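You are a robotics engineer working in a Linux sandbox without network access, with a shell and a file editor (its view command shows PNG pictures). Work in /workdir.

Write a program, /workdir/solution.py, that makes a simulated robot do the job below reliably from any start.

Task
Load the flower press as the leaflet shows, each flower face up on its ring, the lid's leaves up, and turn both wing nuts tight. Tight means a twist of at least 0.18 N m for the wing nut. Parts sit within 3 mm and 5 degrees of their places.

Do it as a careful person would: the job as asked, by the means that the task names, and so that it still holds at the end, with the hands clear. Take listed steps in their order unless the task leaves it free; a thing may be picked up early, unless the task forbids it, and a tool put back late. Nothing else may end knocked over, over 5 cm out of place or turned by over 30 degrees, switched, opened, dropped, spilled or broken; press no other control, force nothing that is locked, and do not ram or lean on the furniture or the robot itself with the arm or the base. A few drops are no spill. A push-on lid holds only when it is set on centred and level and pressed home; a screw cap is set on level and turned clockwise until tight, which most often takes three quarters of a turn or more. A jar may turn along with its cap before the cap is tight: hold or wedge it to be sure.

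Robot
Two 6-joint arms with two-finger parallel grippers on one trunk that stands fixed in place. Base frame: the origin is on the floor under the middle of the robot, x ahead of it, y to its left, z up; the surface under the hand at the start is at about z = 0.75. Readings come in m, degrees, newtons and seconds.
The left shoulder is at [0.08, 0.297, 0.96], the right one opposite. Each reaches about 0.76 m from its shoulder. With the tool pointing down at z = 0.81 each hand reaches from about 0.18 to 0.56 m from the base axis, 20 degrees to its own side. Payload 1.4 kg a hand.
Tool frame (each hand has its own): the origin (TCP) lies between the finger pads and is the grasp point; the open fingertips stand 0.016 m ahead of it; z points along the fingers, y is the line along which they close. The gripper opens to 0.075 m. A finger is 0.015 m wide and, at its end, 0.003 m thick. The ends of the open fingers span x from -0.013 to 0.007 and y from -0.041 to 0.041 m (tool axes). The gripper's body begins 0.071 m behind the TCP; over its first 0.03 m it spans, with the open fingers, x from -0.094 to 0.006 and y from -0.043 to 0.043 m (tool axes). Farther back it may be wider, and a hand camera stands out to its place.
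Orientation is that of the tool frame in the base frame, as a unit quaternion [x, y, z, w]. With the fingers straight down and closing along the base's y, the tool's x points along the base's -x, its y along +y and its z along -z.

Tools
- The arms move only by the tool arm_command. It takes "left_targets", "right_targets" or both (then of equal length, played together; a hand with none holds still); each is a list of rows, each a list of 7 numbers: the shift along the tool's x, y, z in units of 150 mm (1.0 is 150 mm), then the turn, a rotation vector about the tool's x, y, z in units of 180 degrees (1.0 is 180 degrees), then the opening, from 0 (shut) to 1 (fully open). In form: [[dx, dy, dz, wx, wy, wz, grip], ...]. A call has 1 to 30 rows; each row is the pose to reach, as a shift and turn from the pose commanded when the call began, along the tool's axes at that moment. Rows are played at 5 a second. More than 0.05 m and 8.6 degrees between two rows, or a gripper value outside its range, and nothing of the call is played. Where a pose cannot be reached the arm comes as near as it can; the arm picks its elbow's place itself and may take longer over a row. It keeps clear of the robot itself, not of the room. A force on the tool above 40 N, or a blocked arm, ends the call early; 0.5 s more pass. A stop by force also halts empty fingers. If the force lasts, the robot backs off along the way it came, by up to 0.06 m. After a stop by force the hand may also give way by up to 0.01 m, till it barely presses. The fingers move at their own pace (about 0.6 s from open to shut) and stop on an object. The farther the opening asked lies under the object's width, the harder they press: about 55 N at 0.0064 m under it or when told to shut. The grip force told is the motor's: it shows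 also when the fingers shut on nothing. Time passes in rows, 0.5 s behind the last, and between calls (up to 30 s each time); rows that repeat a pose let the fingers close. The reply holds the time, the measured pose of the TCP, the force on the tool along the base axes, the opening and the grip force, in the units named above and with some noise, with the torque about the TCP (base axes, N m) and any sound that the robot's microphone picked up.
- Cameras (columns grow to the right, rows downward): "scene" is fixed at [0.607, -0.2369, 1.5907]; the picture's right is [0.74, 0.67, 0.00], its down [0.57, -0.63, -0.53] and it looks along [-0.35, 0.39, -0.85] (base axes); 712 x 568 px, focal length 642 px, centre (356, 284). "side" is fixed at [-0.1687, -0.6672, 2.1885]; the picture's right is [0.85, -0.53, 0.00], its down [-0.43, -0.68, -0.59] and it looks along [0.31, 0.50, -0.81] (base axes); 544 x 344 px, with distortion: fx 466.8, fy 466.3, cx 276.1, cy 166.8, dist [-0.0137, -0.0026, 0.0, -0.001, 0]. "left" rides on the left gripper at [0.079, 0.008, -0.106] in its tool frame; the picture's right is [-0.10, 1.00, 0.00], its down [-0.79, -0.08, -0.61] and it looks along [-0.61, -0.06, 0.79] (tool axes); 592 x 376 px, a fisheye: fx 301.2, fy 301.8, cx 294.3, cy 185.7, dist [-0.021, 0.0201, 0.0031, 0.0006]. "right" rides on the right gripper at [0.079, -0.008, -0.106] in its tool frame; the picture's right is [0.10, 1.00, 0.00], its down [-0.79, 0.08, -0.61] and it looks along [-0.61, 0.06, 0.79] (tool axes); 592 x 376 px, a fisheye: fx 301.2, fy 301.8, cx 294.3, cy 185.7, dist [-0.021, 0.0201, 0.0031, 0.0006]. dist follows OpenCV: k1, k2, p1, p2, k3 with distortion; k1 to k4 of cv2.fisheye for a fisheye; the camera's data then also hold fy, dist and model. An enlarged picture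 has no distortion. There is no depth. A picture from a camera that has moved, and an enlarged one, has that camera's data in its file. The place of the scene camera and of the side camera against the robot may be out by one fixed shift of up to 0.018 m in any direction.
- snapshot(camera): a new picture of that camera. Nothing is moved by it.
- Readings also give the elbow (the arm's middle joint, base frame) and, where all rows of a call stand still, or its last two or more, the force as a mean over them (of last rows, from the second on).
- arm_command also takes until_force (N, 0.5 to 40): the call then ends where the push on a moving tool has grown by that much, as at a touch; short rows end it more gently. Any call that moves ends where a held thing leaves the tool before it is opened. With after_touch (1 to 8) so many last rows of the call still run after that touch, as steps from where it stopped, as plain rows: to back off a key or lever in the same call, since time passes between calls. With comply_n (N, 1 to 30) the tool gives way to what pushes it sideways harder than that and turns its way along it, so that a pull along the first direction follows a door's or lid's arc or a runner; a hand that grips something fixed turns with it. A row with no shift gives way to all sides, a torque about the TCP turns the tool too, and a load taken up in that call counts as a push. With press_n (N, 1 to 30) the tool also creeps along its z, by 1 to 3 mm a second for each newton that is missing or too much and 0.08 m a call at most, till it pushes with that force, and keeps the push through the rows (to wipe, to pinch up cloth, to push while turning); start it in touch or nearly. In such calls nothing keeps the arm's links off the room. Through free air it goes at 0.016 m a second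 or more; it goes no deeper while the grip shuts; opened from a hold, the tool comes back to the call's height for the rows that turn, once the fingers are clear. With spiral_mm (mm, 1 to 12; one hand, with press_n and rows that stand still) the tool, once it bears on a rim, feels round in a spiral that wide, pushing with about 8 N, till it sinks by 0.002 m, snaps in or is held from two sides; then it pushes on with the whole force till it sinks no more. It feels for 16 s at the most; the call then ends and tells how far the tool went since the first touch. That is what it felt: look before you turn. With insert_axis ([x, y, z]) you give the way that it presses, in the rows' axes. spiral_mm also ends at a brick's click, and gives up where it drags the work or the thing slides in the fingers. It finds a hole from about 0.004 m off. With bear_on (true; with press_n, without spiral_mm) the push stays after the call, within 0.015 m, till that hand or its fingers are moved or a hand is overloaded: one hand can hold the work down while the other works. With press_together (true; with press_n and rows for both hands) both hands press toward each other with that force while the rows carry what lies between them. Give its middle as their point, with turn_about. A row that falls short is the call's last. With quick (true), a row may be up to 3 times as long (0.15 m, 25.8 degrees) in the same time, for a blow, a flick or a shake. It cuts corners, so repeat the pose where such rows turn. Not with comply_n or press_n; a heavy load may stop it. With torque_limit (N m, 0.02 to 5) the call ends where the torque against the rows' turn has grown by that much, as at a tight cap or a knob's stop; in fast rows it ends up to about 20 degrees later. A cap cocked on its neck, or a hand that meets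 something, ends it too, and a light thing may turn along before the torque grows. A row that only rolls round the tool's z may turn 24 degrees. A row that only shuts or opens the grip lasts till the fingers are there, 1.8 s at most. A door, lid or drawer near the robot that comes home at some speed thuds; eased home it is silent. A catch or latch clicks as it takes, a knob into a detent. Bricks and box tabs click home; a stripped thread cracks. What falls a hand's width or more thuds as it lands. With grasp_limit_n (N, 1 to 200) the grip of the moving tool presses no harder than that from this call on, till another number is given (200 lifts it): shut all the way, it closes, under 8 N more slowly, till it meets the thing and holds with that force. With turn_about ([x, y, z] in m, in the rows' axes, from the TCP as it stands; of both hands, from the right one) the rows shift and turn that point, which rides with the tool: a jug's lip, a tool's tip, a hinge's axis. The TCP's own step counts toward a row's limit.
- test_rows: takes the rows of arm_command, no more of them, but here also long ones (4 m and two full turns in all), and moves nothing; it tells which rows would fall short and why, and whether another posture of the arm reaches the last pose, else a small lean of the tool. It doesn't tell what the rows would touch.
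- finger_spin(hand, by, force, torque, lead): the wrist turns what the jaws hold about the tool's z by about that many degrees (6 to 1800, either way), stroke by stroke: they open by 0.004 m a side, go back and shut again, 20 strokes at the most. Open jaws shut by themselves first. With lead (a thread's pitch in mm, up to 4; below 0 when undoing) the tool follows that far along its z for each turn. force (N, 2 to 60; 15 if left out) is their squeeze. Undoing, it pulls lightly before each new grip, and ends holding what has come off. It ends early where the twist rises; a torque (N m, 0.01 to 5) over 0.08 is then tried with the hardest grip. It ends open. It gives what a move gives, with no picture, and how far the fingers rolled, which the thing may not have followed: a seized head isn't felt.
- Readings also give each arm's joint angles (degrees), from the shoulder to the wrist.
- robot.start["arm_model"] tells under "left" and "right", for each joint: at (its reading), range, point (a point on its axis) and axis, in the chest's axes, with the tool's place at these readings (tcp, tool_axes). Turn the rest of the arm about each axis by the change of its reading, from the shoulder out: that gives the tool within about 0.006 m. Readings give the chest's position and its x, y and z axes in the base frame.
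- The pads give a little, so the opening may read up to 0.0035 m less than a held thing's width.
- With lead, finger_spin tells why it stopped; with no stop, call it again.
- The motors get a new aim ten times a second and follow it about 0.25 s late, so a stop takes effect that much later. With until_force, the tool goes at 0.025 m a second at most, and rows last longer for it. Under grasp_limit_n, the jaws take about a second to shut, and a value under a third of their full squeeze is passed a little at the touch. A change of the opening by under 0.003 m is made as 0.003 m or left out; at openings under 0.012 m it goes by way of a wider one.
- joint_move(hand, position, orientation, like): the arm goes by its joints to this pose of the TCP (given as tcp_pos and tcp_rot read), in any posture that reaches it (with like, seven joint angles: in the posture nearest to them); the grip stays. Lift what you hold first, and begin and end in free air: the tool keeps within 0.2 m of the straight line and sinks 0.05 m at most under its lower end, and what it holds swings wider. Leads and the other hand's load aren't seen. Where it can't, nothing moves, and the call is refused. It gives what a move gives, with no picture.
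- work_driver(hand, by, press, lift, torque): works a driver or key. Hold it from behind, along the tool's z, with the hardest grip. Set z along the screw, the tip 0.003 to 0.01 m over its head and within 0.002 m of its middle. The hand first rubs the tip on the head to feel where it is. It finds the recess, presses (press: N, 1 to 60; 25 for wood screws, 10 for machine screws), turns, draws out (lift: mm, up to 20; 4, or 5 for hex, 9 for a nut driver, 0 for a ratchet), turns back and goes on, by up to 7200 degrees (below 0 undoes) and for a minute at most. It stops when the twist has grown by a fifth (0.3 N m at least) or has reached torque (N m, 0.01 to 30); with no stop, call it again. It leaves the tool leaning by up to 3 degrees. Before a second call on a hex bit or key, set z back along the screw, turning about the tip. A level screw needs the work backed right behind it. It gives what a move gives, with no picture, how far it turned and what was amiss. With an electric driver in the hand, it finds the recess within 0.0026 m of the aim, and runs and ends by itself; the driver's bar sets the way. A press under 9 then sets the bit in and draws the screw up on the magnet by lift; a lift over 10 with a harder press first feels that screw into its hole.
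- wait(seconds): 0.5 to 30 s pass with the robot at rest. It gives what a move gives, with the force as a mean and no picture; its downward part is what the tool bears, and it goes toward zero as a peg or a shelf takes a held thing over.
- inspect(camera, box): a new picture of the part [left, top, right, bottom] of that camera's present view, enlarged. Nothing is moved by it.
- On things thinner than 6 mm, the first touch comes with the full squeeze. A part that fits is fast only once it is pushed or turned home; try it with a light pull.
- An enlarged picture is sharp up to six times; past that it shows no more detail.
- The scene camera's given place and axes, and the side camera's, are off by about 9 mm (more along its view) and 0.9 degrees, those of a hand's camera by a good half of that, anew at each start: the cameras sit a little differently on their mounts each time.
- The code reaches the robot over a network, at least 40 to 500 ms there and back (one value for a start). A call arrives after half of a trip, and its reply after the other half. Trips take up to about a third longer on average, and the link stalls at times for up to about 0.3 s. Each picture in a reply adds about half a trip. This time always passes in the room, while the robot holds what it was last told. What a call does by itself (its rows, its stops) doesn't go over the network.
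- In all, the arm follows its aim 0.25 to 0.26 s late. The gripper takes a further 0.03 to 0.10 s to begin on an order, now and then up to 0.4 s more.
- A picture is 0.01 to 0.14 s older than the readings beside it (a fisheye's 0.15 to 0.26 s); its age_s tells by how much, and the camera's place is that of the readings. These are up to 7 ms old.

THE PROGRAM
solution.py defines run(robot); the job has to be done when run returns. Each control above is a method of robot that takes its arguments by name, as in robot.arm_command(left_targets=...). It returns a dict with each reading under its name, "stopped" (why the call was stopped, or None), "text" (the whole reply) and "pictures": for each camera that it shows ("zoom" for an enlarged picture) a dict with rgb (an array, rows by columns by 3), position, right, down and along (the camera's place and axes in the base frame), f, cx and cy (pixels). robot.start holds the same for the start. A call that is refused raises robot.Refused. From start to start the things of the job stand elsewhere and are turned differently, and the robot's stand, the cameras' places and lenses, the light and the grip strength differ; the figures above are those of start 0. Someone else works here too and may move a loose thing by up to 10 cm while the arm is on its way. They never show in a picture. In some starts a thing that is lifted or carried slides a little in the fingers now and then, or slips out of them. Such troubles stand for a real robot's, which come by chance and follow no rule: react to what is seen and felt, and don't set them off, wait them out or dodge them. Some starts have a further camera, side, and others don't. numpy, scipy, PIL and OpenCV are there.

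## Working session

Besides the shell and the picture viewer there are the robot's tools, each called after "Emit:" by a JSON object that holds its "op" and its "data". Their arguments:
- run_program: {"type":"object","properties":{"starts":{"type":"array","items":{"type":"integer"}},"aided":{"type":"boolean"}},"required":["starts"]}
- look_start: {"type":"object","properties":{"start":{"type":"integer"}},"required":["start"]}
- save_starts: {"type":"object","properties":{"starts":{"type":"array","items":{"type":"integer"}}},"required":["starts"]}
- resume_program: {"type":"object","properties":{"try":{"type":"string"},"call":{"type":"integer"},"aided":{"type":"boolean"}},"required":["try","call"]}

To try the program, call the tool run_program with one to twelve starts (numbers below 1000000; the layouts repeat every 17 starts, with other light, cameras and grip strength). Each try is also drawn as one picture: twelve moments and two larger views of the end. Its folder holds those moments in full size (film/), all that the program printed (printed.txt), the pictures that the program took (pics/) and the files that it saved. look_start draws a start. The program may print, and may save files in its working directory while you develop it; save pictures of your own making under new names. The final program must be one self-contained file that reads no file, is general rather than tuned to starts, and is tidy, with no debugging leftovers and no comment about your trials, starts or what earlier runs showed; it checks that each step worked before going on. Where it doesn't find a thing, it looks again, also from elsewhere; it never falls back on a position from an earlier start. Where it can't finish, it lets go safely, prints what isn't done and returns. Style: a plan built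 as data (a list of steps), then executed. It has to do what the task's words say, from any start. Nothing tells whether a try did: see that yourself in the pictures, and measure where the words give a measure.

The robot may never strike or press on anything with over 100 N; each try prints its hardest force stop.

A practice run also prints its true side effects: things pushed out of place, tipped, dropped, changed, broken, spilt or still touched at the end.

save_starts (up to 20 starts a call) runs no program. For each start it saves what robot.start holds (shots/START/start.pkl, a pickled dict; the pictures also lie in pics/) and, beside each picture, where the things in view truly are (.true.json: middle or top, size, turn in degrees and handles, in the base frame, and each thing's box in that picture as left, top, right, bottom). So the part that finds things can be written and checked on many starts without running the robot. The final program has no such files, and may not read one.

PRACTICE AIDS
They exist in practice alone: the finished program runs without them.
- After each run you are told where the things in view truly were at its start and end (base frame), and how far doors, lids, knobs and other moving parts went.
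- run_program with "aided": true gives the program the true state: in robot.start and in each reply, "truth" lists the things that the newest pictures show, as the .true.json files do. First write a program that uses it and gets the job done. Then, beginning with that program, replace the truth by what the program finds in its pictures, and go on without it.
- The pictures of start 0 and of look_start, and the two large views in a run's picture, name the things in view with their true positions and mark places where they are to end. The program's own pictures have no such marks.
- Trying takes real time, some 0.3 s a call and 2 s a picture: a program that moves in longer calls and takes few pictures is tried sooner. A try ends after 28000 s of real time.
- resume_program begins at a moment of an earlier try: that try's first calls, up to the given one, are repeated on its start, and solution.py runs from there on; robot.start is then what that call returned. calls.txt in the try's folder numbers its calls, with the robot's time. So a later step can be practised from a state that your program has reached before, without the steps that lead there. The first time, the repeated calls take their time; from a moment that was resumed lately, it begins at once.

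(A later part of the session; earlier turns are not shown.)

```bash
cd /workdir && cat src/d_things.py src/f_room.py
```

```text
# --------------------------------------------------------------------------------------- things

TABLE, BOARD_TOP, STAND_TOP, REST_TOP, PEG_TOP = 0.75, 0.759, 0.765, 0.775, 0.779
PETALS = 1.5 * MM
FLAT = np.array([0.03, 0.03, 0.3 * MM, 0.15, 0.15, 20])
SEATED = np.array([0.01, 0.01, 0.3 * MM, 0.7, 0.7, 10])
PUSHED = np.array([3 * MM, 3 * MM, 0, 0, 0, 2])
ANY_WAY = np.array([0.03, 0.03, 0.01, 15, 15, 20])


class Thing:
    """A rigid thing. Its frame lies in the middle of its top face, with x along its length."""
    FEET = rise = 0.0

    def __init__(self, belief, name, size, colour=None, marks=np.zeros((0, 8))):
        self.belief, self.name, self.size, self.marks = belief, name, np.array(size), marks
        self.colour, self.height = colour, self.size[2] + self.FEET
        self.slot = belief.add(0, FLAT)
        self.origin, self.last_seen, self.loaded = None, None, False

    def put(self, T, spread):
        self.origin = T
        self.belief.reset(self.slot, 0, spread)

    def lose(self, T=None):
        self.last_seen = self.pose if T is None else T
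        self.origin = None

    def loosen(self, spread):
        """Allows for the thing having been pushed a little."""
        self.belief.P[self.slot, self.slot] += np.square(spread)

    @property
    def known(self):
        return self.origin is not None

    @property
    def pose(self):
        return nudged(self.origin, self.belief.x[self.slot])

    @property
    def middle(self):
        return apply(self.pose, self.blocks()[0][0])

    def edges(self, eye):
        outline = slab_edges(eye, self.size * [0.5, 0.5, 0], self.size * [0.5, 0.5, -1])
        return np.vstack([outline, self.marks])

    def blocks(self):
        """Middles and sizes of the boxes that it is made of."""
        return [(-UP * self.size[2] / 2, self.size)]

    def fits(self, width):
        """Whether fingers that stand this far apart can be holding it."""
        return -0.005 < width - self.size[1] < 0.003

    def points(self):
        return np.vstack([middle + size * grid(np.linspace(-0.5, 0.5, 2 + int(size[0] / 0.012)),
                                               (-0.5, 0, 0.5), (-0.5, 0.5)).T
                          for middle, size in self.blocks()])


class Board(Thing):
    """The project board, x ahead, with the rest and the drying stand that are set on it."""
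    REST = vec(0.005, 0.235, REST_TOP - BOARD_TOP), vec(0.27, 0.14, 0.016)
    STAND = vec(0.02, -0.27, 0.006), vec(0.22, 0.07, 0.006)
    PEGS = vec([-0.055, 0.02, 0.095], -0.27, PEG_TOP - BOARD_TOP)

    def blocks(self):
        sunk = UP * 3 * MM
        return [(-UP * self.size[2] / 2 - sunk, self.size)] + [
            (top - UP * size[2] / 2 - sunk, size) for top, size in (self.REST, self.STAND)] + [
            (top - UP * 0.012, vec(0.016, 0.016, 0.014)) for top in self.PEGS]


class Base(Thing):
    """The base of the press, together with all that has been loaded onto it."""
    FEET = 0.004

    def __init__(self, *arguments):
        super().__init__(*arguments)
        self.cover, self.rise, self.pile = self, 0.0, 0.0

    def add_plate(self, plate):
        plate.origin, plate.loaded = None, True
        self.pile = self.rise = self.pile + plate.size[2]
        self.cover, self.colour = plate, plate.colour

    def edges(self, eye):
        outline = slab_edges(eye, vec(*self.cover.size[:2] / 2, self.rise),
                             self.size * [0.5, 0.5, -1])
        marks = self.cover.marks + np.r_[UP * self.rise, np.zeros(5)]
        return np.vstack([outline, marks[abs(marks[:, 0]) < 0.07], stud_edges(eye, self.rise)])

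    def blocks(self):
        return [(UP * (self.pile - self.size[2]) / 2, self.size + UP * self.pile)] + [
            (vec(x, 0, STUD_HEIGHT / 2), vec(0.007, 0.007, STUD_HEIGHT)) for x in (-STUD, STUD)]


class Flower(Thing):
    def __init__(self, belief, name, colour):
        super().__init__(belief, name, (0.03, 0.03, 0.004), colour)


class Nut(Thing):
    """A wing nut. Its frame lies in the middle of its underside, with x along its wings."""
    FOOT, CROWN, BOSS, BORE, HALF_WING = MM * np.array([7.2, 5.8, 9.2, 3.95, 1.25])
    WING = MM * np.array([[5.9, 2.35], [10.97, 4.1], [17.07, 12.3], [16.84, 17.13], [13.57, 19.48],
                          [9.1, 17.12], [5.03, 9.07]])
    TIPS, LYING = 14.3 * MM, 112.0
    MIDDLE = vec(0, 0, 9.8 * MM)

    def __init__(self, belief, name):
        super().__init__(belief, name, (0.0341, 0.0144, 0.0195))
        around = np.arange(24) * np.pi / 12
        self.taper = (self.FOOT - self.CROWN) / self.BOSS
        cone = np.column_stack([vec(np.cos(around), np.sin(around), self.taper),
                                np.full(24, self.FOOT)])
        self.solids = [np.vstack([cone, [[0, 0, -1, 0], [0, 0, 1, self.BOSS]]])]
        rims = [circle(0 * UP, self.FOOT, 24), circle(self.BOSS * UP, self.CROWN, 18),
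                circle(0 * UP, self.BORE, 10), circle(self.BOSS * UP, self.BORE, 10)]
        outward = unit((np.roll(self.WING, -1, 0) - self.WING)[:, ::-1] * [1, -1])
        for side in (-1, 1):
            sides = np.column_stack([vec(side * outward[:, 0], 0, outward[:, 1]),
                                     (outward * self.WING).sum(1)])
            self.solids.append(np.vstack([sides, [[0, y, 0, self.HALF_WING] for y in (-1, 1)]]))
            for y in (-self.HALF_WING, self.HALF_WING):
                line = vec(side * self.WING[:, 0], y, self.WING[:, 1])
                rims += [segment(*piece) for piece in zip(line, line[1:], (3, 6, 3, 3, 3, 5))]
        self.rims = np.vstack(rims)

    def edges(self, eye):
        edges = [self.rims]
        cosine = (self.FOOT - self.taper * eye[2]) / (norm(eye[:2]) + 1e-9)
        if abs(cosine) < 1:
            for angle in np.arctan2(eye[1], eye[0]) + np.arccos(cosine) * np.array([-1, 1]):
                out = vec(np.cos(angle), np.sin(angle), 0)
                edges.append(segment(out * self.FOOT, out * self.CROWN + self.BOSS * UP, 5))
        edges = np.vstack(edges)
        for solid in self.solids:
            at_eye = solid[:, :3] @ eye - solid[:, 3] + 0.15 * MM
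            at_edge = edges[:, :3] @ solid[:, :3].T - solid[:, 3] + 0.15 * MM
            crossing = at_eye / (at_eye - at_edge + 1e-12)
            enters = np.where((at_eye > 0) & (at_edge <= 0), crossing, 0).max(1)
            leaves = np.where((at_eye <= 0) & (at_edge > 0), crossing, 1).min(1)
            edges = edges[(enters >= leaves) | ((at_eye > 0) & (at_edge > 0)).any(1)]
        return edges

    def blocks(self):
        return [(self.MIDDLE, vec(0.034, 0.004, 0.018)), (UP * 0.0046, vec(0.012, 0.012, 0.009))]

    def fits(self, width):
        return 0.005 < width < 0.037

    def resting(self, R, point, floor):
        """Poses in these attitudes, with the middle over the point, that touch the floor."""
        T = pose(R, point - R @ self.MIDDLE)
        return shift(z=floor - apply(T, self.rims[:, :3])[..., 2].min(-1)) @ T


# ---------------------------------------------------------------------- seeing and moving about

SIGHT = vec(-0.2, 0, 0.98)
REACHES = (12, 8, 5, 3, 2)
NUT_REACHES, NUT_SCORE = (16, 12, 8, 6, 4, 3), 0.45
HOVER = 0.028
EASE = np.array([20, 20, 30, 12, 20, 12])


class Room:
    """The arms and the things, and how to look at them and move between them."""

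    def __init__(self, robot):
        self.robot, self.belief = robot, Belief()
        belief = self.belief
        self.left, self.right = self.arms = [Arm(robot, belief, s) for s in ("left", "right")]
        self.board = Board(belief, "board", (0.34, 0.70, 0.009))
        self.board.put(shift(0.41, 0.05, BOARD_TOP), [0.08, 0.1, 1e-4, 0.02, 0.02, 5])
        self.base = Base(belief, "base", (0.19, 0.0553, 0.012), (0, 0.74, 0.77))
        self.white = Thing(belief, "white pad", (0.186, 0.0538, 0.005), (0.55, 0.36, 0.33),
                           np.vstack([HOLES, RINGS]))
        self.green = Thing(belief, "green pad", (0.186, 0.0538, 0.005), (0.23, 0, 0.47), HOLES)
        self.lid = Thing(belief, "lid", (0.19, 0.0553, 0.012), (0.29, 0.66, 0.72),
                         np.vstack([HOLES, LEAVES]))
        self.plates = [self.lid, self.green, self.white, self.base]
        self.flowers = [Flower(belief, "pink flower", (0.3, 1.23, -0.21)),
                        Flower(belief, "yellow flower", (-0.05, 0.64, 1.97)),
                        Flower(belief, "purple flower", (-0.06, 0.96, -0.82))]
        self.nuts = [Nut(belief, "first wing nut"), Nut(belief, "second wing nut")]
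        self.things = [self.board, *self.plates, *self.flowers, *self.nuts]
        self.leads, self.blanks = [], []

    def other(self, arm):
        return self.right if arm is self.left else self.left

    def obstacles(self, arm, without=()):
        """Boxes that this arm has to keep out of: their poses and their half sizes."""
        x, y = self.board.pose[:2, 3]
        leaflet = pose(ry(25), (x + 0.195, y - 0.03, TABLE)) @ shift(0.05, 0, 0.15)
        boxes = [(shift(x, y, TABLE - 0.103), vec(2, 2, 0.2)), (leaflet, vec(0.1, 0.52, 0.3)),
                 (shift(x + 0.2, y + 0.62, TABLE), vec(0.4, 0.4, 0.34))]
        for thing in self.things:
            if thing.known and thing not in without and thing is not arm.held:
                boxes += [(thing.pose @ pose(p=middle), size) for middle, size in thing.blocks()]
        other = self.other(arm)
        if other not in without:
            boxes += [(other.pose @ pose(p=middle), size) for middle, size in other.blocks()]
        return np.array([T for T, _ in boxes]), np.array([size for _, size in boxes]) / 2

    def clearance(self, arm, poses, opening=None, without=(), load=True):
        """The room that is left round the hand at each pose. Its far parts are given more."""
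        points = hand_points(arm.opening if opening is None else opening)
        spare = 0.06 * norm(points * [1, 0, 1] - UP * FINGERTIP)
        if load and arm.held:
            points = np.vstack([points, apply(arm.hold, arm.held.points())])
            spare = np.pad(spare, (0, len(points) - len(spare)))
        room = np.full(poses.shape[:-2], np.inf)
        for box, half in zip(*self.obstacles(arm, without)):
            local = abs(apply(inv(box) @ poses, points)) - half
            outside = np.maximum(np.maximum(local[..., 0], local[..., 1]), local[..., 2])
            room = np.minimum(room, (outside - spare).min(-1))
        return room

    def choose(self, arm, stages, cost, margin=0.0, tries=240, **conditions):
        """The cheapest candidate whose pose at every stage is in reach and clear: index and cost."""
        stages = np.stack(np.broadcast_arrays(*stages), 1)
        q = arm.joints(stages)
        slack = np.minimum(q - JOINT_RANGE[0], JOINT_RANGE[1] - q)
        cost = cost + (np.maximum(0, 1 - slack / EASE) ** 2).sum(-1).max(-1)
        order = [i for i in np.argsort(cost) if slack[i].min() > 1.5][:tries]
        for start in range(0, len(order), 12):
            batch = np.array(order[start:start + 12])
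            clear = batch[self.clearance(arm, stages[batch], **conditions).min(1) > margin]
            if len(clear):
                return clear[0], cost[clear[0]]
        return None, np.inf

    @staticmethod
    def leg(arm, A, B):
        """From A to B in a straight line if the arm can, else by its joints."""
        q = np.linspace(arm.joints(A), arm.joints(B), 4 + int(norm(gap(A, B)[:3]) / 0.015
                                                              + norm(gap(A, B)[3:]) / 8))
        errors = arm.belief.x[arm.slot]
        path = arm.foot(errors) @ forward(q + errors[:6] + droop(q)) @ twist(errors[11:])
        straight = pose(path[:, :3, :3], np.linspace(A[:3, 3], B[:3, 3], len(q)))
        smooth = abs(np.diff(arm.joints(straight), axis=0)).max() < 25
        return straight if smooth and arm.slack(straight[1:-1]).min() > 0 else path

    @staticmethod
    def raised(arm, T, height):
        """T at this height or more, drawn in toward the shoulder where that needs it."""
        inward = unit((arm.shoulder[:3, 3] - T[:3, 3]) * [1, 1, 0])
        lifted = pose(T[:3, :3], T[:3, 3] + UP * max(0, height - T[2, 3])
                      + inward * np.arange(0, 0.1, 0.01)[:, None])
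        return lifted[np.argmax(np.minimum(arm.slack(lifted), 2))]

    def travel(self, arm, T):
        """Goes to T by the lowest way that is clear."""
        start = arm.pose
        needed = min(0.008, self.clearance(arm, np.array([start, T])).min() - 0.001)
        routes = [[start, T]]
        for lift in (0, 0.015, 0.03, 0.05, 0.08, 0.12):
            height = max(start[2, 3], T[2, 3]) + lift
            routes.append([start, self.raised(arm, start, height), self.raised(arm, T, height), T])
        routes.append([*routes[-2][:2], hand((0.28, 0.25 * arm.sign, 0.95)), *routes[-2][2:]])
        for route in routes:
            path = np.concatenate([self.leg(arm, *ends) for ends in zip(route, route[1:])])
            if self.clearance(arm, path).min() > needed:
                return arm.sweep(path)
        raise Setback(f"the {arm.side} arm has no clear way")

    def park(self, arm):
        aside = hand((0.24, 0.40 * arm.sign, 0.98))
        if norm(gap(arm.pose, aside)[:3]) > 0.05:
            self.travel(arm, aside)

    def nearer(self, point):
        return self.left if point[1] > 0 else self.right

    def view(self, arm, point, distance, heading=None, along=-UP):
        """Takes the camera to look at a point from about this far, the hand toward this heading."""
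        self.park(self.other(arm))
        headings, tilts, rolls, scales = grid(range(-150, 151, 15), (-25, -12, 0, 12, 25),
                                              (-20, -10, 0, 10, 20), (0.9, 1, 1.15))
        poses = hand(np.zeros(3), headings, tilts, rolls)
        rays = apply(poses, SIGHT)
        poses[:, :3, 3] = point - (scales * distance)[:, None] * rays - apply(poses, arm.mount[:3, 3])
        cost = 10 * (1 - rays @ along) + 2 * abs(scales - 1)
        if heading is None:
            cost += (wrap(headings - yaw_of(arm.pose @ pose(DOWN))) / 150) ** 2
        else:
            cost += (wrap(headings - heading) / 40) ** 2
        best, _ = self.choose(arm, [poses], cost, margin=0.012)
        if best is None:
            raise Setback(f"the {arm.side} hand finds no place to look from")
        self.travel(arm, poses[best])
```

```bash
cd /workdir && cat src/g_sight.py
```

```text
    def relative(self, arm, thing, x):
        """The thing's pose in the camera, for values x of the arm's and the thing's slots."""
        return inv(arm.true_pose(x[..., :-6]) @ arm.mount) @ nudged(thing.origin, x[..., -6:])

    def doubt(self, arm, thing):
        """The covariance of the thing's pose against this arm's camera, in the thing's frame."""
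        slot = np.r_[arm.slot, thing.slot]
        believed = self.relative(arm, thing, self.belief.x[slot])
        return self.belief.covariance(
            slot, lambda x: untwist(inv(believed) @ self.relative(arm, thing, x)))

    def fit(self, arm, picture, thing, guess=None):
        """Fits a thing where it is believed to be, or from a guess of its pose in the camera."""
        guess = inv(arm.camera) @ thing.pose if guess is None else guess
        spread = 2 * self.doubt(arm, thing) + spread_of(*[1 * MM] * 3, 0.3, 0.3, 1)
        return Fit(picture, thing.edges, guess, spread, REACHES)

    def absorb(self, arm, thing, fit, gate=40):
        noise = np.linalg.inv(fit.information / 1.5 ** 2 + spread_of(*[1] * 3, *[1e-3] * 3))
        noise += spread_of(*[0.2 * MM] * 3, *[0.1] * 3)
        return self.belief.update(
            np.r_[arm.slot, thing.slot],
            lambda x: untwist(inv(fit.pose) @ self.relative(arm, thing, x)), noise, gate)

    def board_guess(self, arm, picture):
        """Lays the board's outline round its blue, however far off the arm may still be."""
        blue = picture.board_mask()
        if not blue.any():
            return None
        outline = np.zeros(blue.shape, np.uint8)
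        cv2.polylines(outline, [cv2.convexHull(cv2.findNonZero(np.uint8(blue)))], True, 1, 3)
        usable = ndimage.binary_erosion(picture.hidden == 0, iterations=6)
        pixels = np.argwhere((outline > 0) & blue & usable)[:, ::-1]
        if len(pixels) < 200:
            return None
        rays = picture.ray(pixels[::len(pixels) // 150])
        slot = np.r_[arm.slot, self.board.slot]
        mean = self.belief.x[slot]
        root = np.linalg.cholesky(self.belief.P[np.ix_(slot, slot)] + 1e-12 * np.eye(len(slot)))

        def misses(u, scale):
            camera = inv(self.relative(arm, self.board, mean + root @ u))
            outside = (abs(on_level(camera, rays, 0)[:, :2]) - self.board.size[:2] / 2).max(1)
            return np.r_[np.sign(outside) * np.sqrt(np.log1p((outside / scale) ** 2)), u]

        u = np.zeros(len(slot))
        for scale in (0.03, 0.01, 0.004):
            u = least_squares(misses, u, max_nfev=20, args=[scale]).x
        return self.relative(arm, self.board, mean + root @ u)

    def oriented(self, arm):
        """Whether this arm knows where the board is."""
        return np.diag(self.doubt(arm, self.board))[:3].max() < 0.006 ** 2

    def see_board(self, arm, picture):
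        guess = None if self.oriented(arm) else self.board_guess(arm, picture)
        if guess is not None or self.oriented(arm):
            fit = self.fit(arm, picture, self.board, guess)
            if fit.match > 0.5 and fit.seen > 0.15:
                self.absorb(arm, self.board, fit)

    def level(self, height):
        return self.board.pose @ shift(z=height - BOARD_TOP)

    def floor_under(self, points, without=None):
        """The height of what a loose thing at each point would lie on."""
        local = apply(inv(self.board.pose), points)[..., :2]
        floor = np.full(local.shape[:-1], TABLE)
        for top, size in ((0 * UP, self.board.size), Board.STAND, Board.REST):
            floor[(abs(local - top[:2]) < size[:2] / 2).all(-1)] = BOARD_TOP + top[2]
        for plate in self.plates:
            if plate.known and plate is not without:
                over = (abs(apply(inv(plate.pose), points)) < plate.size / 2)[..., :2].all(-1)
                floor = np.where(over, np.maximum(floor, plate.pose[2, 3] + plate.rise), floor)
        return floor

    def plate_guesses(self, arm, picture, plate):
        """Level poses at which a patch of the plate's colour has the plate's size and shape."""
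        cell, level = 3 * MM, self.level(BOARD_TOP + 0.018 + plate.rise)
        places, colours, covered = picture.flattened(inv(arm.camera) @ level, 0.25, 0.45, cell)
        like = np.exp(-0.5 * norm((colours - plate.colour) / [0.35, 0.11, 0.11]) ** 2) * covered
        offsets = cell * vec(*np.mgrid[-36:37, -36:37], 0)
        found = []
        for yaw in range(-90, 90, 5):
            outside = (abs(offsets @ rz(yaw)) - plate.size / 2)[..., :2].max(-1)
            inside, border = outside < -cell, (outside > cell) & (outside < 4 * cell)
            score = cv2.filter2D(like, -1, inside / inside.sum() - border / border.sum(),
                                 borderType=cv2.BORDER_CONSTANT)
            peaks = (score > 0.2) & (score == ndimage.maximum_filter(score, 15))
            found += [(value, place, yaw) for value, place in zip(score[peaks], places[peaks])]
        guesses = []
        for _, place, yaw in sorted(found, key=lambda item: -item[0]):
            T = level @ pose(rz(yaw), place)
            if all(norm(gap(T, other)[:3]) > 0.03 for other in guesses):
                T[2, 3] = self.floor_under(T[:3, 3]) + plate.height
                if plate.last_seen is not None and T[:3, 0] @ plate.last_seen[:3, 0] < 0:
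                    T = T @ pose(rz(180))
                guesses.append(T)
        return guesses[:3]

    def see_plate(self, arm, picture, plate):
        """Confirms a plate where it is believed to be, and learns from it."""
        fit = self.fit(arm, picture, plate)
        return fit.good and self.absorb(arm, plate, fit)

    def spot_plate(self, arm, picture, plate):
        """Looks for a plate anywhere in the picture."""
        for guess in self.plate_guesses(arm, picture, plate):
            if all(norm(gap(guess, other.pose)[:2]) > 0.02
                   for other in self.plates if other.known and other is not plate):
                plate.put(guess, FLAT)
                if self.see_plate(arm, picture, plate):
                    return True
        plate.origin = None
        return False

    def spot_flower(self, arm, picture, flower):
        """Looks for a flower anywhere in the picture."""
        to_camera = inv(arm.camera)
        level = self.level(PEG_TOP)
        place = picture.rosette(to_camera @ level, flower.colour, 0.25, 0.45, 2 * MM)
        flower.origin = None
        if place is not None:
            point = apply(level, place)
            floor = self.floor_under(point)
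            on_peg = floor == STAND_TOP and norm(place[:2] - Board.PEGS[:, :2]).min() < 0.012
            height = (PEG_TOP if on_peg else floor) + flower.height
            flower.put(pose(level[:3, :3] @ rz(90),
                            on_level(arm.camera, apply(to_camera, point), height)), FLAT)
            if not self.see_flower(arm, picture, flower):
                flower.origin = None
        return flower.known

    def see_flower(self, arm, picture, flower):
        """Confirms a flower within 0.012 m of where it is believed to be."""
        face = inv(arm.camera) @ flower.pose @ shift(z=-PETALS)
        place = picture.rosette(face, flower.colour, 0.034, 0.034, 0.4 * MM)
        if place is None or norm(place) > 0.012:
            return False
        seen = unit(apply(face, place))

        def miss(x):
            return unit(apply(self.relative(arm, flower, x), -PETALS * UP))[..., :2] - seen[:2]

        flower.put(flower.pose, FLAT)
        return self.belief.update(np.r_[arm.slot, flower.slot], miss, spread_of(0.002, 0.002))

    def nut_leads(self, arm, picture):
        """Places in a wide picture where sharp edges run all ways and nothing known lies."""
        to_camera, level = inv(arm.camera), self.level(BOARD_TOP + 0.002)
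        for thing in self.things:
            for middle, size in thing.blocks()[thing is self.board:] if thing.known else []:
                corners = middle + (size + 0.006) * grid(*[(-0.5, 0.5)] * 3).T
                picture.hide(apply(to_camera @ thing.pose, corners), rim=2)
        places, colours, covered = picture.flattened(to_camera @ level, 0.225, 0.42, MM)
        covered = ndimage.binary_erosion(covered & (places[..., 0] < 0.205), iterations=3)
        xx, xy, yy = slopes(colours)
        weight = covered * np.clip(np.sqrt(xx + yy) / 0.05 - 0.4, 0, 1) / (xx + yy + 1e-9)
        xx, xy, yy = (cv2.GaussianBlur(np.float32(weight * part), (0, 0), 9) for part in (xx, xy, yy))
        score = xx + yy - np.hypot(xx - yy, 2 * xy)
        peaks = (score > 0.3) & (score == ndimage.maximum_filter(score, 41))
        return list(zip(score[peaks], apply(level, places[peaks])))

    def match_nut(self, picture, nut, groups, reach):
        """The best fit from groups of guesses in the camera, and its score."""
        fits = []
        for guesses, count in groups:
            scores, poses = picture.search(nut.edges, guesses, 0.6 * MM, reach)
            fits += [Fit(picture, nut.edges, guess, spread_of(*[0.003] * 3, *[8] * 3), NUT_REACHES, 0)
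                     for guess in poses[np.argsort(-scores)[:count]]]
        scores = [picture.search(nut.edges, fit.pose[None], 0.3 * MM, 0.4 * MM)[0][0]
                  if fit.seen > 0.4 else 0 for fit in fits]
        return fits[np.argmax(scores)], max(scores)

    def spot_nut(self, arm, nut, point):
        """Takes a close picture, and looks for a nut in any attitude near the point."""
        picture, floor = arm.picture(point, 0.04), self.floor_under(point)
        yaws, tilts, rolls = grid(range(0, 360, 10), (90, 120, 140, 160), range(-30, 31, 15))
        attitudes = ((rz(np.arange(0, 360, 6)) @ rx(Nut.LYING), 2), (rz(np.arange(0, 180, 8)), 1),
                     (rz(yaws) @ ry(rolls) @ rx(tilts), 6))
        fit, score = self.match_nut(picture, nut, [(inv(arm.camera) @ nut.resting(R, point, floor), n)
                                                   for R, n in attitudes], 0.018)
        T = arm.camera @ fit.pose
        middle = apply(T, Nut.MIDDLE)
        if score < NUT_SCORE or any(norm(middle - other.middle) < 0.012
                                    for other in self.nuts if other.known):
            return False
        nut.put(T, ANY_WAY)
        for tilt in (0, Nut.LYING, -Nut.LYING):
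            flat = nut.resting(rz(yaw_of(T)) @ rx(tilt), middle, self.floor_under(middle))
            if norm(gap(T, flat)[3:]) < 5 and abs(gap(T, flat)[2]) < 0.004:
                nut.put(flat, SEATED)
        self.absorb(arm, nut, fit, np.inf)
        return True

    def see_nut(self, arm, picture, nut):
        """Confirms a nut where it is believed to be, and learns from it."""
        guesses = inv(arm.camera) @ pose(rz(np.array([-6, 0, 6])) @ nut.pose[:3, :3], nut.pose[:3, 3])
        fit, score = self.match_nut(picture, nut, [(guesses, 2)], 0.005)
        return score > NUT_SCORE - 0.08 and self.absorb(arm, nut, fit, 80)

    def follow_leads(self, nut, count):
        """Looks closely at the likeliest leads until the nut is found."""
        for _ in range(count):
            settled = self.blanks + [other.middle for other in self.nuts if other.known]
            self.leads = [(score, point) for score, point in self.leads
                          if all(norm((point - place)[:2]) > 0.02 for place in settled)]
            if nut.known or not self.leads:
                return
            point = max(self.leads, key=lambda lead: lead[0])[1]
            arm = self.nearer(point)
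            self.blanks.append(point)
            with contextlib.suppress(Setback):
                self.view(arm, point, 0.19)
                self.spot_nut(arm, nut, point)

    def scan(self, arm):
        """Takes a wide picture, and learns from all that lies open in it."""
        picture = arm.picture()
        if arm.mount is arm.told_mount:
            arm.find_mount(picture)
        self.see_board(arm, picture)
        if self.oriented(arm):
            for plate in self.plates:
                if not plate.loaded:
                    (self.see_plate if plate.known else self.spot_plate)(arm, picture, plate)
            for flower in self.flowers:
                if not flower.known and not flower.loaded:
                    self.spot_flower(arm, picture, flower)
            self.leads += self.nut_leads(arm, picture)

    def survey(self, arm):
        """Finds the board from its end on this arm's side, then looks along it."""
        for across, along, heading in ((0, 0.28, -75), (0, 0.36, -75), (0, 0.22, -40),
                                       (-0.05, 0.3, 0), (0, 0.42, -90)):
            self.view(arm, apply(self.board.pose, (across, along * arm.sign, 0)), 0.34,
                      heading * arm.sign)
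            self.scan(arm)
            if self.oriented(arm):
                break
        else:
            raise Setback(f"the {arm.side} hand does not find the board")
        for along, heading in ((0.22, 15), (0.03, -70)):
            self.view(arm, apply(self.board.pose, (0, along * arm.sign, 0)), 0.3, heading * arm.sign)
            self.scan(arm)

    def locate(self, thing):
        """Searches for a thing whose place is not known, beginning where it was last seen."""
        if thing.known:
            return
        places = apply(self.board.pose, grid((-0.11, 0.11), (-0.26, -0.09, 0.09, 0.26), [0]).T)
        if thing.last_seen is not None:
            last = vec(*thing.last_seen[:2, 3], BOARD_TOP)
            places = np.vstack([last, places[np.argsort(norm(places - last))]])
            self.leads, self.blanks = [], []
        for heading in (-50, 30):
            for place in places:
                if isinstance(thing, Nut):
                    self.follow_leads(thing, 3)
                if thing.known:
                    return
                arm = self.nearer(place)
                with contextlib.suppress(Setback):
                    self.view(arm, place, 0.25, heading * arm.sign)
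                    self.scan(arm)
        if not thing.known:
            raise Setback(f"the {thing.name} is nowhere to be seen")
```

```bash
cd /workdir && cat src/h_hands.py src/i_steps.py; cat dev/hook.py dev/e9.py dev/u.py dev/t6.py dev/fake.py; cat build.sh mk.sh
```

```text
    def confirm(self, arm, *things):
        """Checks the things, and the hand's load, in one picture taken from where the hand is."""
        picture = arm.picture(things[0].middle, things[0].size[0] * 0.6 + 0.02)
        if arm.held and not isinstance(arm.held, Nut):
            self.see_load(arm, picture)
        arm.hide_load(picture)
        for thing in things:
            see = {Flower: self.see_flower, Nut: self.see_nut}.get(type(thing), self.see_plate)
            if not see(arm, picture, thing):
                thing.lose()
                raise Setback(f"the {thing.name} is not where it was")

    def see_load(self, arm, picture=None, turned=12):
        """Finds how the load sits in the fingers."""
        thing, guess = arm.held, inv(arm.mount) @ arm.hold
        if picture is None:
            picture = arm.picture(apply(arm.pose, arm.hold[:3, 3]), thing.size[0] * 0.6 + 0.012)
        if isinstance(thing, Flower):
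            place = picture.rosette(guess @ shift(z=-PETALS), thing.colour, 0.034, 0.034, 0.4 * MM)
            found = None if place is None else guess @ pose(p=place)
        elif isinstance(thing, Nut):
            turns = pose(rot(grid(*[np.arange(-turned, turned + 1, 12)] * 3).T), Nut.MIDDLE)
            fit, score = self.match_nut(picture, thing, [(guess @ turns @ pose(p=-Nut.MIDDLE), 4)],
                                        0.008)
            found = fit.pose if score > NUT_SCORE - 0.1 else None
        else:
            fit = Fit(picture, thing.edges, guess, spread_of(0.004, 0.002, 0.003, 3, 4, 1),
                      (24, 18, *REACHES))
            found = fit.pose if fit.good else None
        if found is None:
            raise Setback(f"the {thing.name} does not sit well in the fingers")
        arm.hold = arm.mount @ found

    def take(self, arm, thing, target, force, width, touch=False):
        """Picks a thing up with the tool at the target, which follows where the thing is seen."""
        self.park(self.other(arm))
        arm.opening, before = min(FULL_OPENING, width + 0.014), thing.pose
        self.travel(arm, shift(z=HOVER) @ target)
        self.confirm(arm, thing)
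        moved = gap(before, thing.pose) * [1, 1, 0, 0, 0, 1]
        target = nudged(pose(p=before[:3, 3]), moved) @ pose(p=-before[:3, 3]) @ target
        arm.settle(shift(z=0.008) @ target, 1.5 * MM, 3 * MM)
        if touch:
            arm.slide(shift(z=-0.003) @ target, 0.003)
        else:
            arm.settle(target, 2 * MM, MM)
        opening = arm.opening
        if gap(target, arm.pose)[2] < 0.004:
            arm.grip(0, force)
        if not thing.fits(arm.width):
            arm.grip(opening)
            arm.slide(shift(z=HOVER) @ arm.pose)
            thing.lose()
            raise Setback(f"the fingers have missed the {thing.name}")
        arm.held, arm.hold, arm.held_width = thing, inv(arm.pose) @ thing.pose, arm.width
        arm.hold[1, 3] -= apply(arm.hold, thing.blocks()[0][0])[1]
        thing.lose()
        arm.slide(shift(z=0.015) @ arm.pose)

    def release(self, arm, spread=FLAT, gap_a_side=0.006):
        """Opens the fingers round the load, and lifts them clear of it."""
        thing, arm.held = arm.held, None
        thing.put(arm.pose @ arm.hold, spread)
        arm.grip(min(FULL_OPENING, arm.width + 2 * gap_a_side))
        arm.slide(shift(z=HOVER + 0.01) @ arm.pose)

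    def space(self, thing, poses):
        """How far the thing at each pose would be from the other things and the board's edge."""
        points = apply(poses, thing.points())
        room = (self.board.size / 2 - abs(apply(inv(self.board.pose), points)))[..., :2].min(-1) + 0.02
        for other in self.things:
            for middle, size in other.blocks()[other is self.board:] if other.known else []:
                if other is not thing:
                    outside = abs(apply(inv(other.pose), points) - middle) - size / 2
                    room = np.minimum(room, outside[..., :2].max(-1))
        return room.min(-1)

    def places(self, spacing):
        return apply(self.board.pose, grid(np.arange(-0.15, 0.151, spacing),
                                           np.arange(-0.22, 0.151, spacing), [0]).T)

    def set_down(self, arm):
        """Lays the load on a free part of the board, as near as may be."""
        thing, now = arm.held, arm.pose @ arm.hold
        places = self.places(0.015)
        lying = not isinstance(thing, Nut)
        poses = np.concatenate([
            pose(rz(yaw + yaw_of(now)) if lying else rz(yaw) @ now[:3, :3], places)
            for yaw in (0, -45, 45, 90, -90)])
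        tools = poses @ inv(arm.hold)
        lowest = np.minimum(apply(poses[0], thing.points())[:, 2].min() - thing.FEET,
                            apply(tools[0], hand_points(arm.width))[:, 2].min())
        poses = shift(z=BOARD_TOP - lowest) @ poses
        tools, room = poses @ inv(arm.hold), self.space(thing, poses)
        cost = norm(gap(now, poses) * [5, 5, 0, 0, 0, 0.005]) + 100 * np.maximum(0, 0.035 - room)
        best, _ = self.choose(arm, [tools, shift(z=HOVER) @ tools], cost, opening=arm.width + 0.012)
        if best is not None:
            self.travel(arm, shift(z=0.012) @ tools[best])
            arm.slide(tools[best], 0.004)
        self.release(arm)
        thing.lose()


def fingertips(width):
    return grid((-0.006, 0.006), (-width / 2, width / 2), [FINGERTIP]).T


def sunk(tools, width, height, touch):
    """The tool poses moved until both fingertips reach this height, or one if they touch there."""
    tips = apply(tools, fingertips(width))[..., 2]
    tips = np.minimum(tips[:, :2], tips[:, 2:])
    return shift(z=height - (tips.min(1) if touch else tips.max(1))) @ tools


# ------------------------------------------------------------------------------ loading the press

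def plate_grips(room, plate):
    """Tool poses that take a plate across its width, their costs, and whether they touch down."""
    headings, tilts, rolls, offsets = grid((0, 180), range(-20, 41, 10), (-8, -4, 0, 4, 8),
                                           (-0.03, -0.015, 0, 0.015))
    tools = plate.pose @ hand(vec(offsets * np.cos(np.radians(headings)), 0, 0), headings, tilts, rolls)
    cost = (tilts / 30) ** 2 + abs(rolls) / 4 + ((offsets + 0.008) / 0.025) ** 2
    height = plate.pose[2, 3] - min(plate.size[2] + 0.5 * MM, 0.01)
    floor = room.floor_under(plate.middle, plate)
    if floor < REST_TOP - MM and height < floor + MM:
        return sunk(tools, plate.size[1], floor, True), cost + abs(rolls), True
    return sunk(tools, plate.size[1], height, False), cost, False


def look_round(room):
    for arm in room.arms:
        room.survey(arm)
    for thing in room.things:
        room.locate(thing)


def site_cost(poses):
    return (((poses[..., 0, 3] - 0.34) / 0.05) ** 2 + (poses[..., 1, 3] / 0.04) ** 2
            + (wrap(yaw_of(poses) - 90, 180) / 15) ** 2)


def site_press(room):
    """Sets the press crosswise before the robot, where each hand reaches over one stud."""
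    base = room.base
    room.locate(base)
    places = room.places(0.01) + UP * base.height
    sites = np.concatenate([pose(rz(yaw), places) for yaw in (-100, -90, -80)])
    sites = np.concatenate([[base.pose], sites[site_cost(sites) < 8]])
    cost = site_cost(sites) + (np.maximum(0, 0.04 - room.space(base, sites)) / 0.012) ** 2
    if cost[0] < cost.min() + 1.5:
        return
    tools, cost, site = *plate_grips(room, base)[:2], sites[cost.argmin()]
    options = []
    for arm, there in itertools.product(room.arms, (site, site @ pose(rz(180)))):
        placed = there @ inv(base.pose) @ tools
        best, total = room.choose(arm, [tools, shift(z=HOVER) @ tools, placed, shift(z=HOVER) @ placed],
                                  cost, without=[base, *room.arms], opening=0.07)
        options.append((total, arm, best, there))
    _, arm, best, site = min(options, key=lambda option: option[0])
    if best is None:
        raise Setback("neither hand can take the base")
    room.take(arm, base, tools[best], FIRM, base.size[1])
    room.travel(arm, shift(z=0.015) @ site @ inv(arm.hold))
    room.see_load(arm)
    arm.settle(shift(z=0.003) @ site @ inv(arm.hold), 2 * MM)
    arm.slide(shift(z=-0.001) @ site @ inv(arm.hold), 0.003)
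    room.release(arm)
    base.put(pose(rz(yaw_of(base.pose)), vec(*base.pose[:2, 3], site[2, 3])), FLAT)
    room.confirm(arm, base)


def find_front(room):
    """Turns the base's frame so that its lettered side, the leaflet's front, lies toward -y."""
    base, arm = room.base, room.right
    room.locate(base)
    room.view(arm, base.middle, 0.19, yaw_of(base.pose) % 180 - 90, unit(vec(0.7, 0, -0.7)))
    room.confirm(arm, base)
    arm.picture(base.middle, 0.08)


def thread_plate(room, plate):
    """Lowers a plate over both studs."""
    base = room.base
    if not plate.loaded:
        room.locate(plate)
        room.locate(base)
        tools, cost, touch = plate_grips(room, plate)
        options = []
        for arm, flip in itertools.product(room.arms, (0, 180)):
            placed = base.pose @ pose(rz(flip), UP * (base.pile + plate.size[2])) @ inv(plate.pose) @ tools
            best, total = room.choose(
                arm, [tools, shift(z=HOVER) @ tools, placed, shift(z=0.045) @ placed], cost,
                without=[base, plate, room.board, *room.flowers, *room.arms], opening=0.068)
            options.append((total, arm, best, flip))
        _, arm, best, flip = min(options, key=lambda option: option[0])
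        if best is None:
            raise Setback(f"neither hand can take the {plate.name}")
        room.take(arm, plate, tools[best], MODERATE, plate.size[1], touch)
        room.see_load(arm)

        def over(height):
            return base.pose @ pose(rz(flip), UP * (height + plate.size[2])) @ inv(arm.hold)

        for attempt in range(4):
            beside = shift(x=np.array([-0.07, 0.07])) @ over(STUD_HEIGHT + 0.012)
            room.travel(arm, beside[np.argmax(np.minimum(arm.slack(beside), 10))])
            room.confirm(arm, base)
            arm.settle(over(STUD_HEIGHT + 0.01), 3 * MM, 4 * MM)
            arm.settle(over(STUD_HEIGHT + 0.003), 0.7 * MM)
            arm.slide(over(STUD_HEIGHT - 0.009), 0.003)
            base.loosen(PUSHED)
            room.see_load(arm)
            holes = apply(inv(base.pose) @ arm.pose @ arm.hold, vec([-STUD, STUD], 0, -plate.size[2]))
            if holes[:, 2].max() < STUD_HEIGHT - 0.004:
                break
            arm.slide(shift(z=0.022) @ arm.pose)
        else:
            raise Setback(f"the {plate.name} does not go over the studs")
        arm.slide(shift(z=-holes[:, 2].mean() + base.pile + 0.001) @ arm.pose, 0.006)
        room.release(arm)
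        base.add_plate(plate)
        for flower in room.flowers:
            if flower.loaded:
                flower.origin = None
        room.confirm(arm, base)
    room.locate(base)


def lay_flower(room, flower, ring):
    """Lays a flower in the middle of its ring on the white pad."""
    base = room.base
    room.locate(base)
    room.locate(flower)

    def seat(height=0.0):
        square = pose(rz(yaw_of(flower_at) - yaw_of(base.pose) - wrap(yaw_of(flower_at) - yaw_of(base.pose), 180)))
        return base.pose @ shift(ring, 0, base.rise + flower.height + height) @ square

    for _ in range(4):
        flower_at = flower.pose
        if norm(gap(flower_at, seat())[:3]) < 1.5 * MM:
            flower.loaded, base.pile = True, base.rise + flower.height
            return
        floor = room.floor_under(flower.middle)
        touch = flower_at[2, 3] - floor < 0.008
        headings, tilts = grid(range(-180, 180, 15), range(-20, 41, 10))
        tools = sunk(hand(flower.middle, headings, tilts), flower.size[1],
                     flower_at[2, 3] - flower.height - 0.5 * MM * (not touch), touch)
        placed = seat(0.002) @ inv(flower_at) @ tools
        options = [(*room.choose(arm, [tools, shift(z=HOVER) @ tools, placed, shift(z=HOVER) @ placed],
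                                 (tilts / 30) ** 2, -0.002, without=[flower, *room.arms], opening=0.044), arm)
                   for arm in room.arms]
        best, _, arm = min(options, key=lambda option: option[1])
        if best is None:
            raise Setback(f"neither hand can take the {flower.name}")
        room.take(arm, flower, tools[best], GENTLE, flower.size[1], touch)
        room.travel(arm, seat(HOVER) @ inv(arm.hold))
        room.confirm(arm, base)
        arm.settle(seat(0.0025) @ inv(arm.hold), 0.7 * MM, 1.3 * MM)
        room.release(arm, gap_a_side=0.004)
        flower.put(seat(), FLAT)
        room.confirm(arm, base, flower)
    raise Setback(f"the {flower.name} does not stay in the middle of its ring")
"""development logging: keeps every picture with the state of the Room at that moment"""
import press,pickle,sys,io,os
from press import *
np.set_printoptions(suppress=True,linewidth=200,precision=2)
ITEMS=[]; ROOM=[None]; K=np.repeat([1000,1],3); TRACE=open('trace.txt','w')
def trace(*a): print(*a,file=TRACE,flush=True)
class Count:
    def __init__(s,r): s.r=r; s.n=0; s.start=r.start; s.Refused=r.Refused; s.clock=0; s.last=None; s.truth=r.start.get('truth')
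    def __getattr__(s,k):
        f=getattr(s.r,k)
        def call(**kw):
            s.n+=1; r=f(**kw); s.clock=r.get('clock',s.clock); s.last=r
            if r.get('truth'): s.truth=r['truth']
            if r.get('stopped'): trace('   call',s.n,'STOP',r['stopped'])
            for l in r['text'].split('\n'):
                if 'sound' in l or 'hear' in l: trace('   call',s.n,l)
            return r
        return call
class P(pickle.Pickler):
    def persistent_id(s,o): return 'robot' if isinstance(o,Count) else None
def freeze(W):
    b=io.BytesIO(); P(b).dump(W); return b.getvalue()
def thaw(data,robot):
    u=pickle.Unpickler(io.BytesIO(data)); u.persistent_load=lambda i: robot; return u.load()
_pic=Arm.picture
def picture(s,*a,**k):
    p=_pic(s,*a,**k); r=s.robot.last; W=ROOM[0]; p.index=len(ITEMS); tag=sys._getframe(1).f_code.co_name
    ITEMS.append(dict(side=s.side,pic=dict(r['pictures']['zoom']),tag=tag,state=freeze(W),truth=r.get('truth'),call=s.robot.n))
    trace('pic',p.index,'call',s.robot.n,'t',s.robot.clock,s.side,tag,sys._getframe(2).f_code.co_name)
    return p
Arm.picture=picture
_fit=Fit.__init__
def fit(s,picture,model,guess,*a,**k):
    _fit(s,picture,model,guess,*a,**k)
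    trace('   fit',getattr(getattr(model,'__self__',None),'name','?'),'match %.2f marked %.2f seen %.2f'%(s.match,s.marked,s.seen),untwist(inv(guess)@s.pose)*K)
Fit.__init__=fit
_up=Belief.update
def update(s,*a,**k):
    r=_up(s,*a,**k); trace('   surprise %.1f'%s.surprise,'' if r else 'REJECTED'); return r
Belief.update=update
_init=Room.__init__
def init(s,robot): ROOM[0]=s; _init(s,robot)
Room.__init__=init
_settle=Arm.settle; _slide=Arm.slide
def settle(s,T,*a,**k):
    s.log=[]; r=_settle(s,T,*a,**k)
    trace('   settle',a[:1],[np.round(gap(p,T)[:3]*1000,1).tolist() for p in s.log],gap(s.pose,T)[3:],'F',s.force); s.log=[]; return r
def slide(s,*a,**k):
    r=_slide(s,*a,**k); s.__dict__.setdefault('log',[]).append(s.pose); return r
Arm.settle=settle; Arm.slide=slide
MARKS={}
def mark(name):
    W=ROOM[0]; MARKS[name]=(W.robot.n,freeze(W)); print('MARK',name,'call',W.robot.n,'t',W.robot.clock); trace('MARK',name,'call',W.robot.n)
def restore(run,name,robot):
    n,data=pickle.load(open(f'/workdir/runs/{run}/marks.pkl','rb'))[name]; robot.n=n; W=ROOM[0]=thaw(data,robot); return W
def save(robot=None):
    pickle.dump(dict(items=ITEMS),open('log.pkl','wb')); pickle.dump(MARKS,open('marks.pkl','wb'))
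def fmt(T): return '%s yaw %.1f lean %.1f'%(np.round(T[:3,3]*1000,1),yaw_of(T),lean_of(T))
def tr(name): return [(x['centre'],x['yaw'],x.get('tilt')) for x in (ROOM[0].robot.truth or []) if name in x['name']]
from hook import *
def attempt(W,f,*a):
    for i in range(3):
        try: return f(W,*a)
        except Setback as e:
            print('SETBACK',e); trace('SETBACK',e)
            for arm in W.arms:
                if arm.held: W.set_down(arm)
    raise RuntimeError
def run(robot):
    robot=Count(robot); W=Room(robot)
    try:
        attempt(W,look_round); print([fmt(n.pose) for n in W.nuts]); mark('seen')
        attempt(W,site_press); attempt(W,find_front); mark('sited')
        attempt(W,thread_plate,W.white); mark('white')
        for f,x in zip(W.flowers,(-RING,0,RING)): attempt(W,lay_flower,f,x); print(fmt(inv(W.base.pose)@f.pose))
        mark('flowers')
        attempt(W,thread_plate,W.green); attempt(W,thread_plate,W.lid); mark('lid')
    finally: save()
import glob,pickle,common
from press import *
from common import sheet
np.set_printoptions(suppress=True,linewidth=200,precision=2)
def load(run): return pickle.load(open(glob.glob(f'/workdir/runs/{run}*/log.pkl')[0],'rb'))
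def draw(pic,X,model,im=None,s=1,col=(255,0,0)):
    if im is None: im=cv2.resize(pic.rgb,None,fx=s,fy=s,interpolation=cv2.INTER_CUBIC)
    E=model(inv(X)[:3,3]); Q=apply(X,E[:,:3]); uv=(pic.pixel(Q[Q[:,2]>.01])+.5)*s-.5
    for u in uv:
        if np.abs(u).max()<5000: cv2.circle(im,tuple(np.round(u*16).astype(int).tolist()),14,col,-1,cv2.LINE_AA,4)
    return im
def fmt(T): return '%s yaw %.1f lean %.1f'%(np.round(T[:3,3]*1000,1),yaw_of(T),lean_of(T))
class Replay:
    class Refused(Exception): pass
    def __init__(s,log): s.start=log['start']
    def inspect(s,camera,box): return dict(pictures=dict(zoom=s.next))
def replay(run):
    log=load(run); r=Replay(log); W=Room(r)
    def pics():
        for it in log['items']:
            a=W.left if it['side']=='left' else W.right; r.next=it['pic']; a.width=it['width']; p=a.picture()
            if a.mount is a.told_mount: p.fm=a.find_mount(p)
            yield a,p
    return W,pics()
SURVEY=['009_start%d'%n for n in (1,2,7,8,11,12,13,15)]
def load(run): return pickle.load(open(f'/workdir/runs/{run}/log.pkl','rb'))
def true_things(n):
    """poses (top centre) in the board's frame"""
    T=common.truth(n%17); g=np.array(T['green blotting pad']['centre']); p=np.array(T['purple aster']['centre'])
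    d=g-p; yaw=np.degrees(np.arctan2(d[1],d[0])-np.arctan2(.505,-.015)); B=pose(rz(yaw),[*(g-rz(yaw)@[.005,.235,0])[:2],.759]); out={}
    for k,z in (('press base',.775),('white blotting pad',.780),('green blotting pad',.780),('press lid',.787),('pink cosmos',.783),('yellow daisy',.783),('purple aster',.783)):
        out[k]=inv(B)@pose(rz(T[k]['yaw']),[*T[k]['centre'][:2],z])
    for i,t in enumerate(T['wing nut']):
        R=rz(t['yaw'])@rx(t['tilt']); out['nut%d'%i]=inv(B)@pose(R,np.array(t['centre'])-R@[0,0,.0098])
    return out
import io
def at(L,i):
    """Room, arm, picture as they were at picture i of a log"""
    it=L['items'][i]; u=pickle.Unpickler(io.BytesIO(it['state'])); u.persistent_load=lambda i: None; W=u.load()
    a=W.left if it['side']=='left' else W.right; p=Picture(it['pic']); p.hide_fingers(a.mount,a.width); return W,a,p
def save(im,s=1): sheet([im],1,'/workdir/v/a.png',s)
from u import *
import sys
L=load(sys.argv[1]); ims=[]
idx=eval(sys.argv[2]) if len(sys.argv)>2 else range(len(L['items']))
for i in idx:
    it=L['items'][i]; im=it['pic']['rgb'].copy(); cv2.putText(im,'%d %s'%(i,it['tag']),(5,30),0,1,(255,0,0),2); ims.append(im)
sheet(ims,int(sys.argv[3]) if len(sys.argv)>3 else 5,'/workdir/v/a.png',float(sys.argv[4]) if len(sys.argv)>4 else .45)
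from press import *
import common
class Fake:
    """kinematics only"""
    class Refused(Exception): pass
    def __init__(s,n):
        s.start=common.start(n); s.r={k:v for k,v in s.start.items() if k!='pictures'}; s.n=0; s.rows=0
        s.T={a:pose(Rotation.from_quat(s.start[a+'_tcp_rot']).as_matrix(),s.start[a+'_tcp_pos']) for a in ('left','right')}
    def arm_command(s,quick=False,**kw):
        for a in ('left','right'):
            if a+'_targets' in kw:
                r=np.array(kw[a+'_targets']); assert len(r)<=30
                T=s.T[a]@twist(r[:,:6]*np.repeat([.15,180],3)); d=gap(np.concatenate([[s.T[a]],T[:-1]]),T); k=3 if quick else 1
                assert norm(d[:,:3]).max()<.05*k and norm(d[:,3:]).max()<8.6*k
                s.T[a]=T[-1]; s.r[a+'_tcp_pos']=T[-1][:3,3]; s.r[a+'_tcp_rot']=Rotation.from_matrix(T[-1][:3,:3]).as_quat(); s.r[a+'_grip_width']=r[-1,6]*.075; s.rows+=len(r); s.n+=1
        return dict(s.r)
    def inspect(s,camera,box): return dict(pictures=dict(zoom=None))
#!/bin/bash
cd /workdir; cat src/[a-z]_*.py > dev/press.py
#!/bin/bash
printf "import sys\nsys.path.insert(0,'/workdir/dev')\nfrom $1 import run\n" > /workdir/solution.py
```

```bash
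cd /workdir; for s in 12 13; do echo == $s; grep -n -B12 "SETBACK the .* not where" runs/016_start$s/trace.txt | cut -c1-220; done; for s in 4 7 12 13; do grep find_front runs/016_start$s/trace.txt; done
```

```text
== 12
109-   fit white pad match 0.96 marked 0.98 seen 0.72 [-0.03  0.01 -3.39  0.2   3.93 -0.35]
110-   fit base match 1.00 marked 1.00 seen 0.53 [ 0.89 -2.42  0.43 -0.08  0.25 -0.28]
111-   surprise 9.3 
112-   settle (0.003,) [[0.8, 0.8, 0.2]] [-0.42  0.    0.03] F [-3.3  1.8  0.2]
113-   settle (0.0007,) [[-1.3, 0.5, 0.9], [0.2, -0.2, 1.2]] [-0.33 -0.08  0.03] F [-0.1 -0.1 -0.7]
114-pic 16 call 53 t 100.3 left see_load thread_plate
115-   fit white pad match 0.96 marked 0.93 seen 0.74 [ 0.06 -0.12 -0.17 -0.23 -0.18 -0.02]
116-pic 17 call 57 t 105.6 left confirm thread_plate
117-   fit base match 0.99 marked 0.98 seen 0.97 [-0.52  0.39  0.51 -0.05  0.26  0.14]
118-   surprise 1.1 
119-MARK white call 57
120-pic 18 call 60 t 110.7 right confirm take
121:SETBACK the pink flower is not where it was
== 13
120-   fit second wing nut match 0.71 marked 1.00 seen 1.00 [ 0.47  3.48 -1.43 11.71 -4.2  -7.47]
121-   fit second wing nut match 0.66 marked 1.00 seen 1.00 [ 0.54  0.76  0.79  4.71 -1.22 -1.04]
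122-   fit second wing nut match 0.72 marked 1.00 seen 1.00 [ 0.14 -1.21  1.03  4.    2.99  5.18]
123-   fit second wing nut match 0.70 marked 1.00 seen 1.00 [-0.03  1.53 -1.7   3.8  -4.71 -7.15]
124-   fit second wing nut match 0.47 marked 1.00 seen 1.00 [-1.1  -0.25  1.36  2.    5.75  1.43]
125-   fit second wing nut match 0.61 marked 1.00 seen 1.00 [ 0.35 -0.33 -0.09 -8.47 -4.55 -6.98]
126-   fit second wing nut match 0.58 marked 1.00 seen 1.00 [-0.66 -0.38  0.69 -8.3   4.37  1.07]
127-   fit second wing nut match 0.45 marked 1.00 seen 1.00 [ 0.07 -0.22  0.24 -1.05  2.38  1.41]
128-   surprise 0.0 
129-MARK seen call 31
130-pic 13 call 34 t 81.2 right confirm take
131-   fit base match 0.77 marked 0.29 seen 0.78 [ 0.21  2.45  1.98  0.07 -0.24 -0.21]
132:SETBACK the base is not where it was
pic 13 call 43 t 105.0 right confirm find_front
pic 14 call 44 t 105.0 right find_front attempt
pic 13 call 43 t 86.3 right confirm find_front
pic 14 call 44 t 86.3 right find_front attempt
pic 11 call 37 t 75.2 right confirm find_front
pic 12 call 38 t 75.2 right find_front attempt
pic 18 call 51 t 103.2 right confirm find_front
pic 19 call 52 t 103.2 right find_front attempt
```

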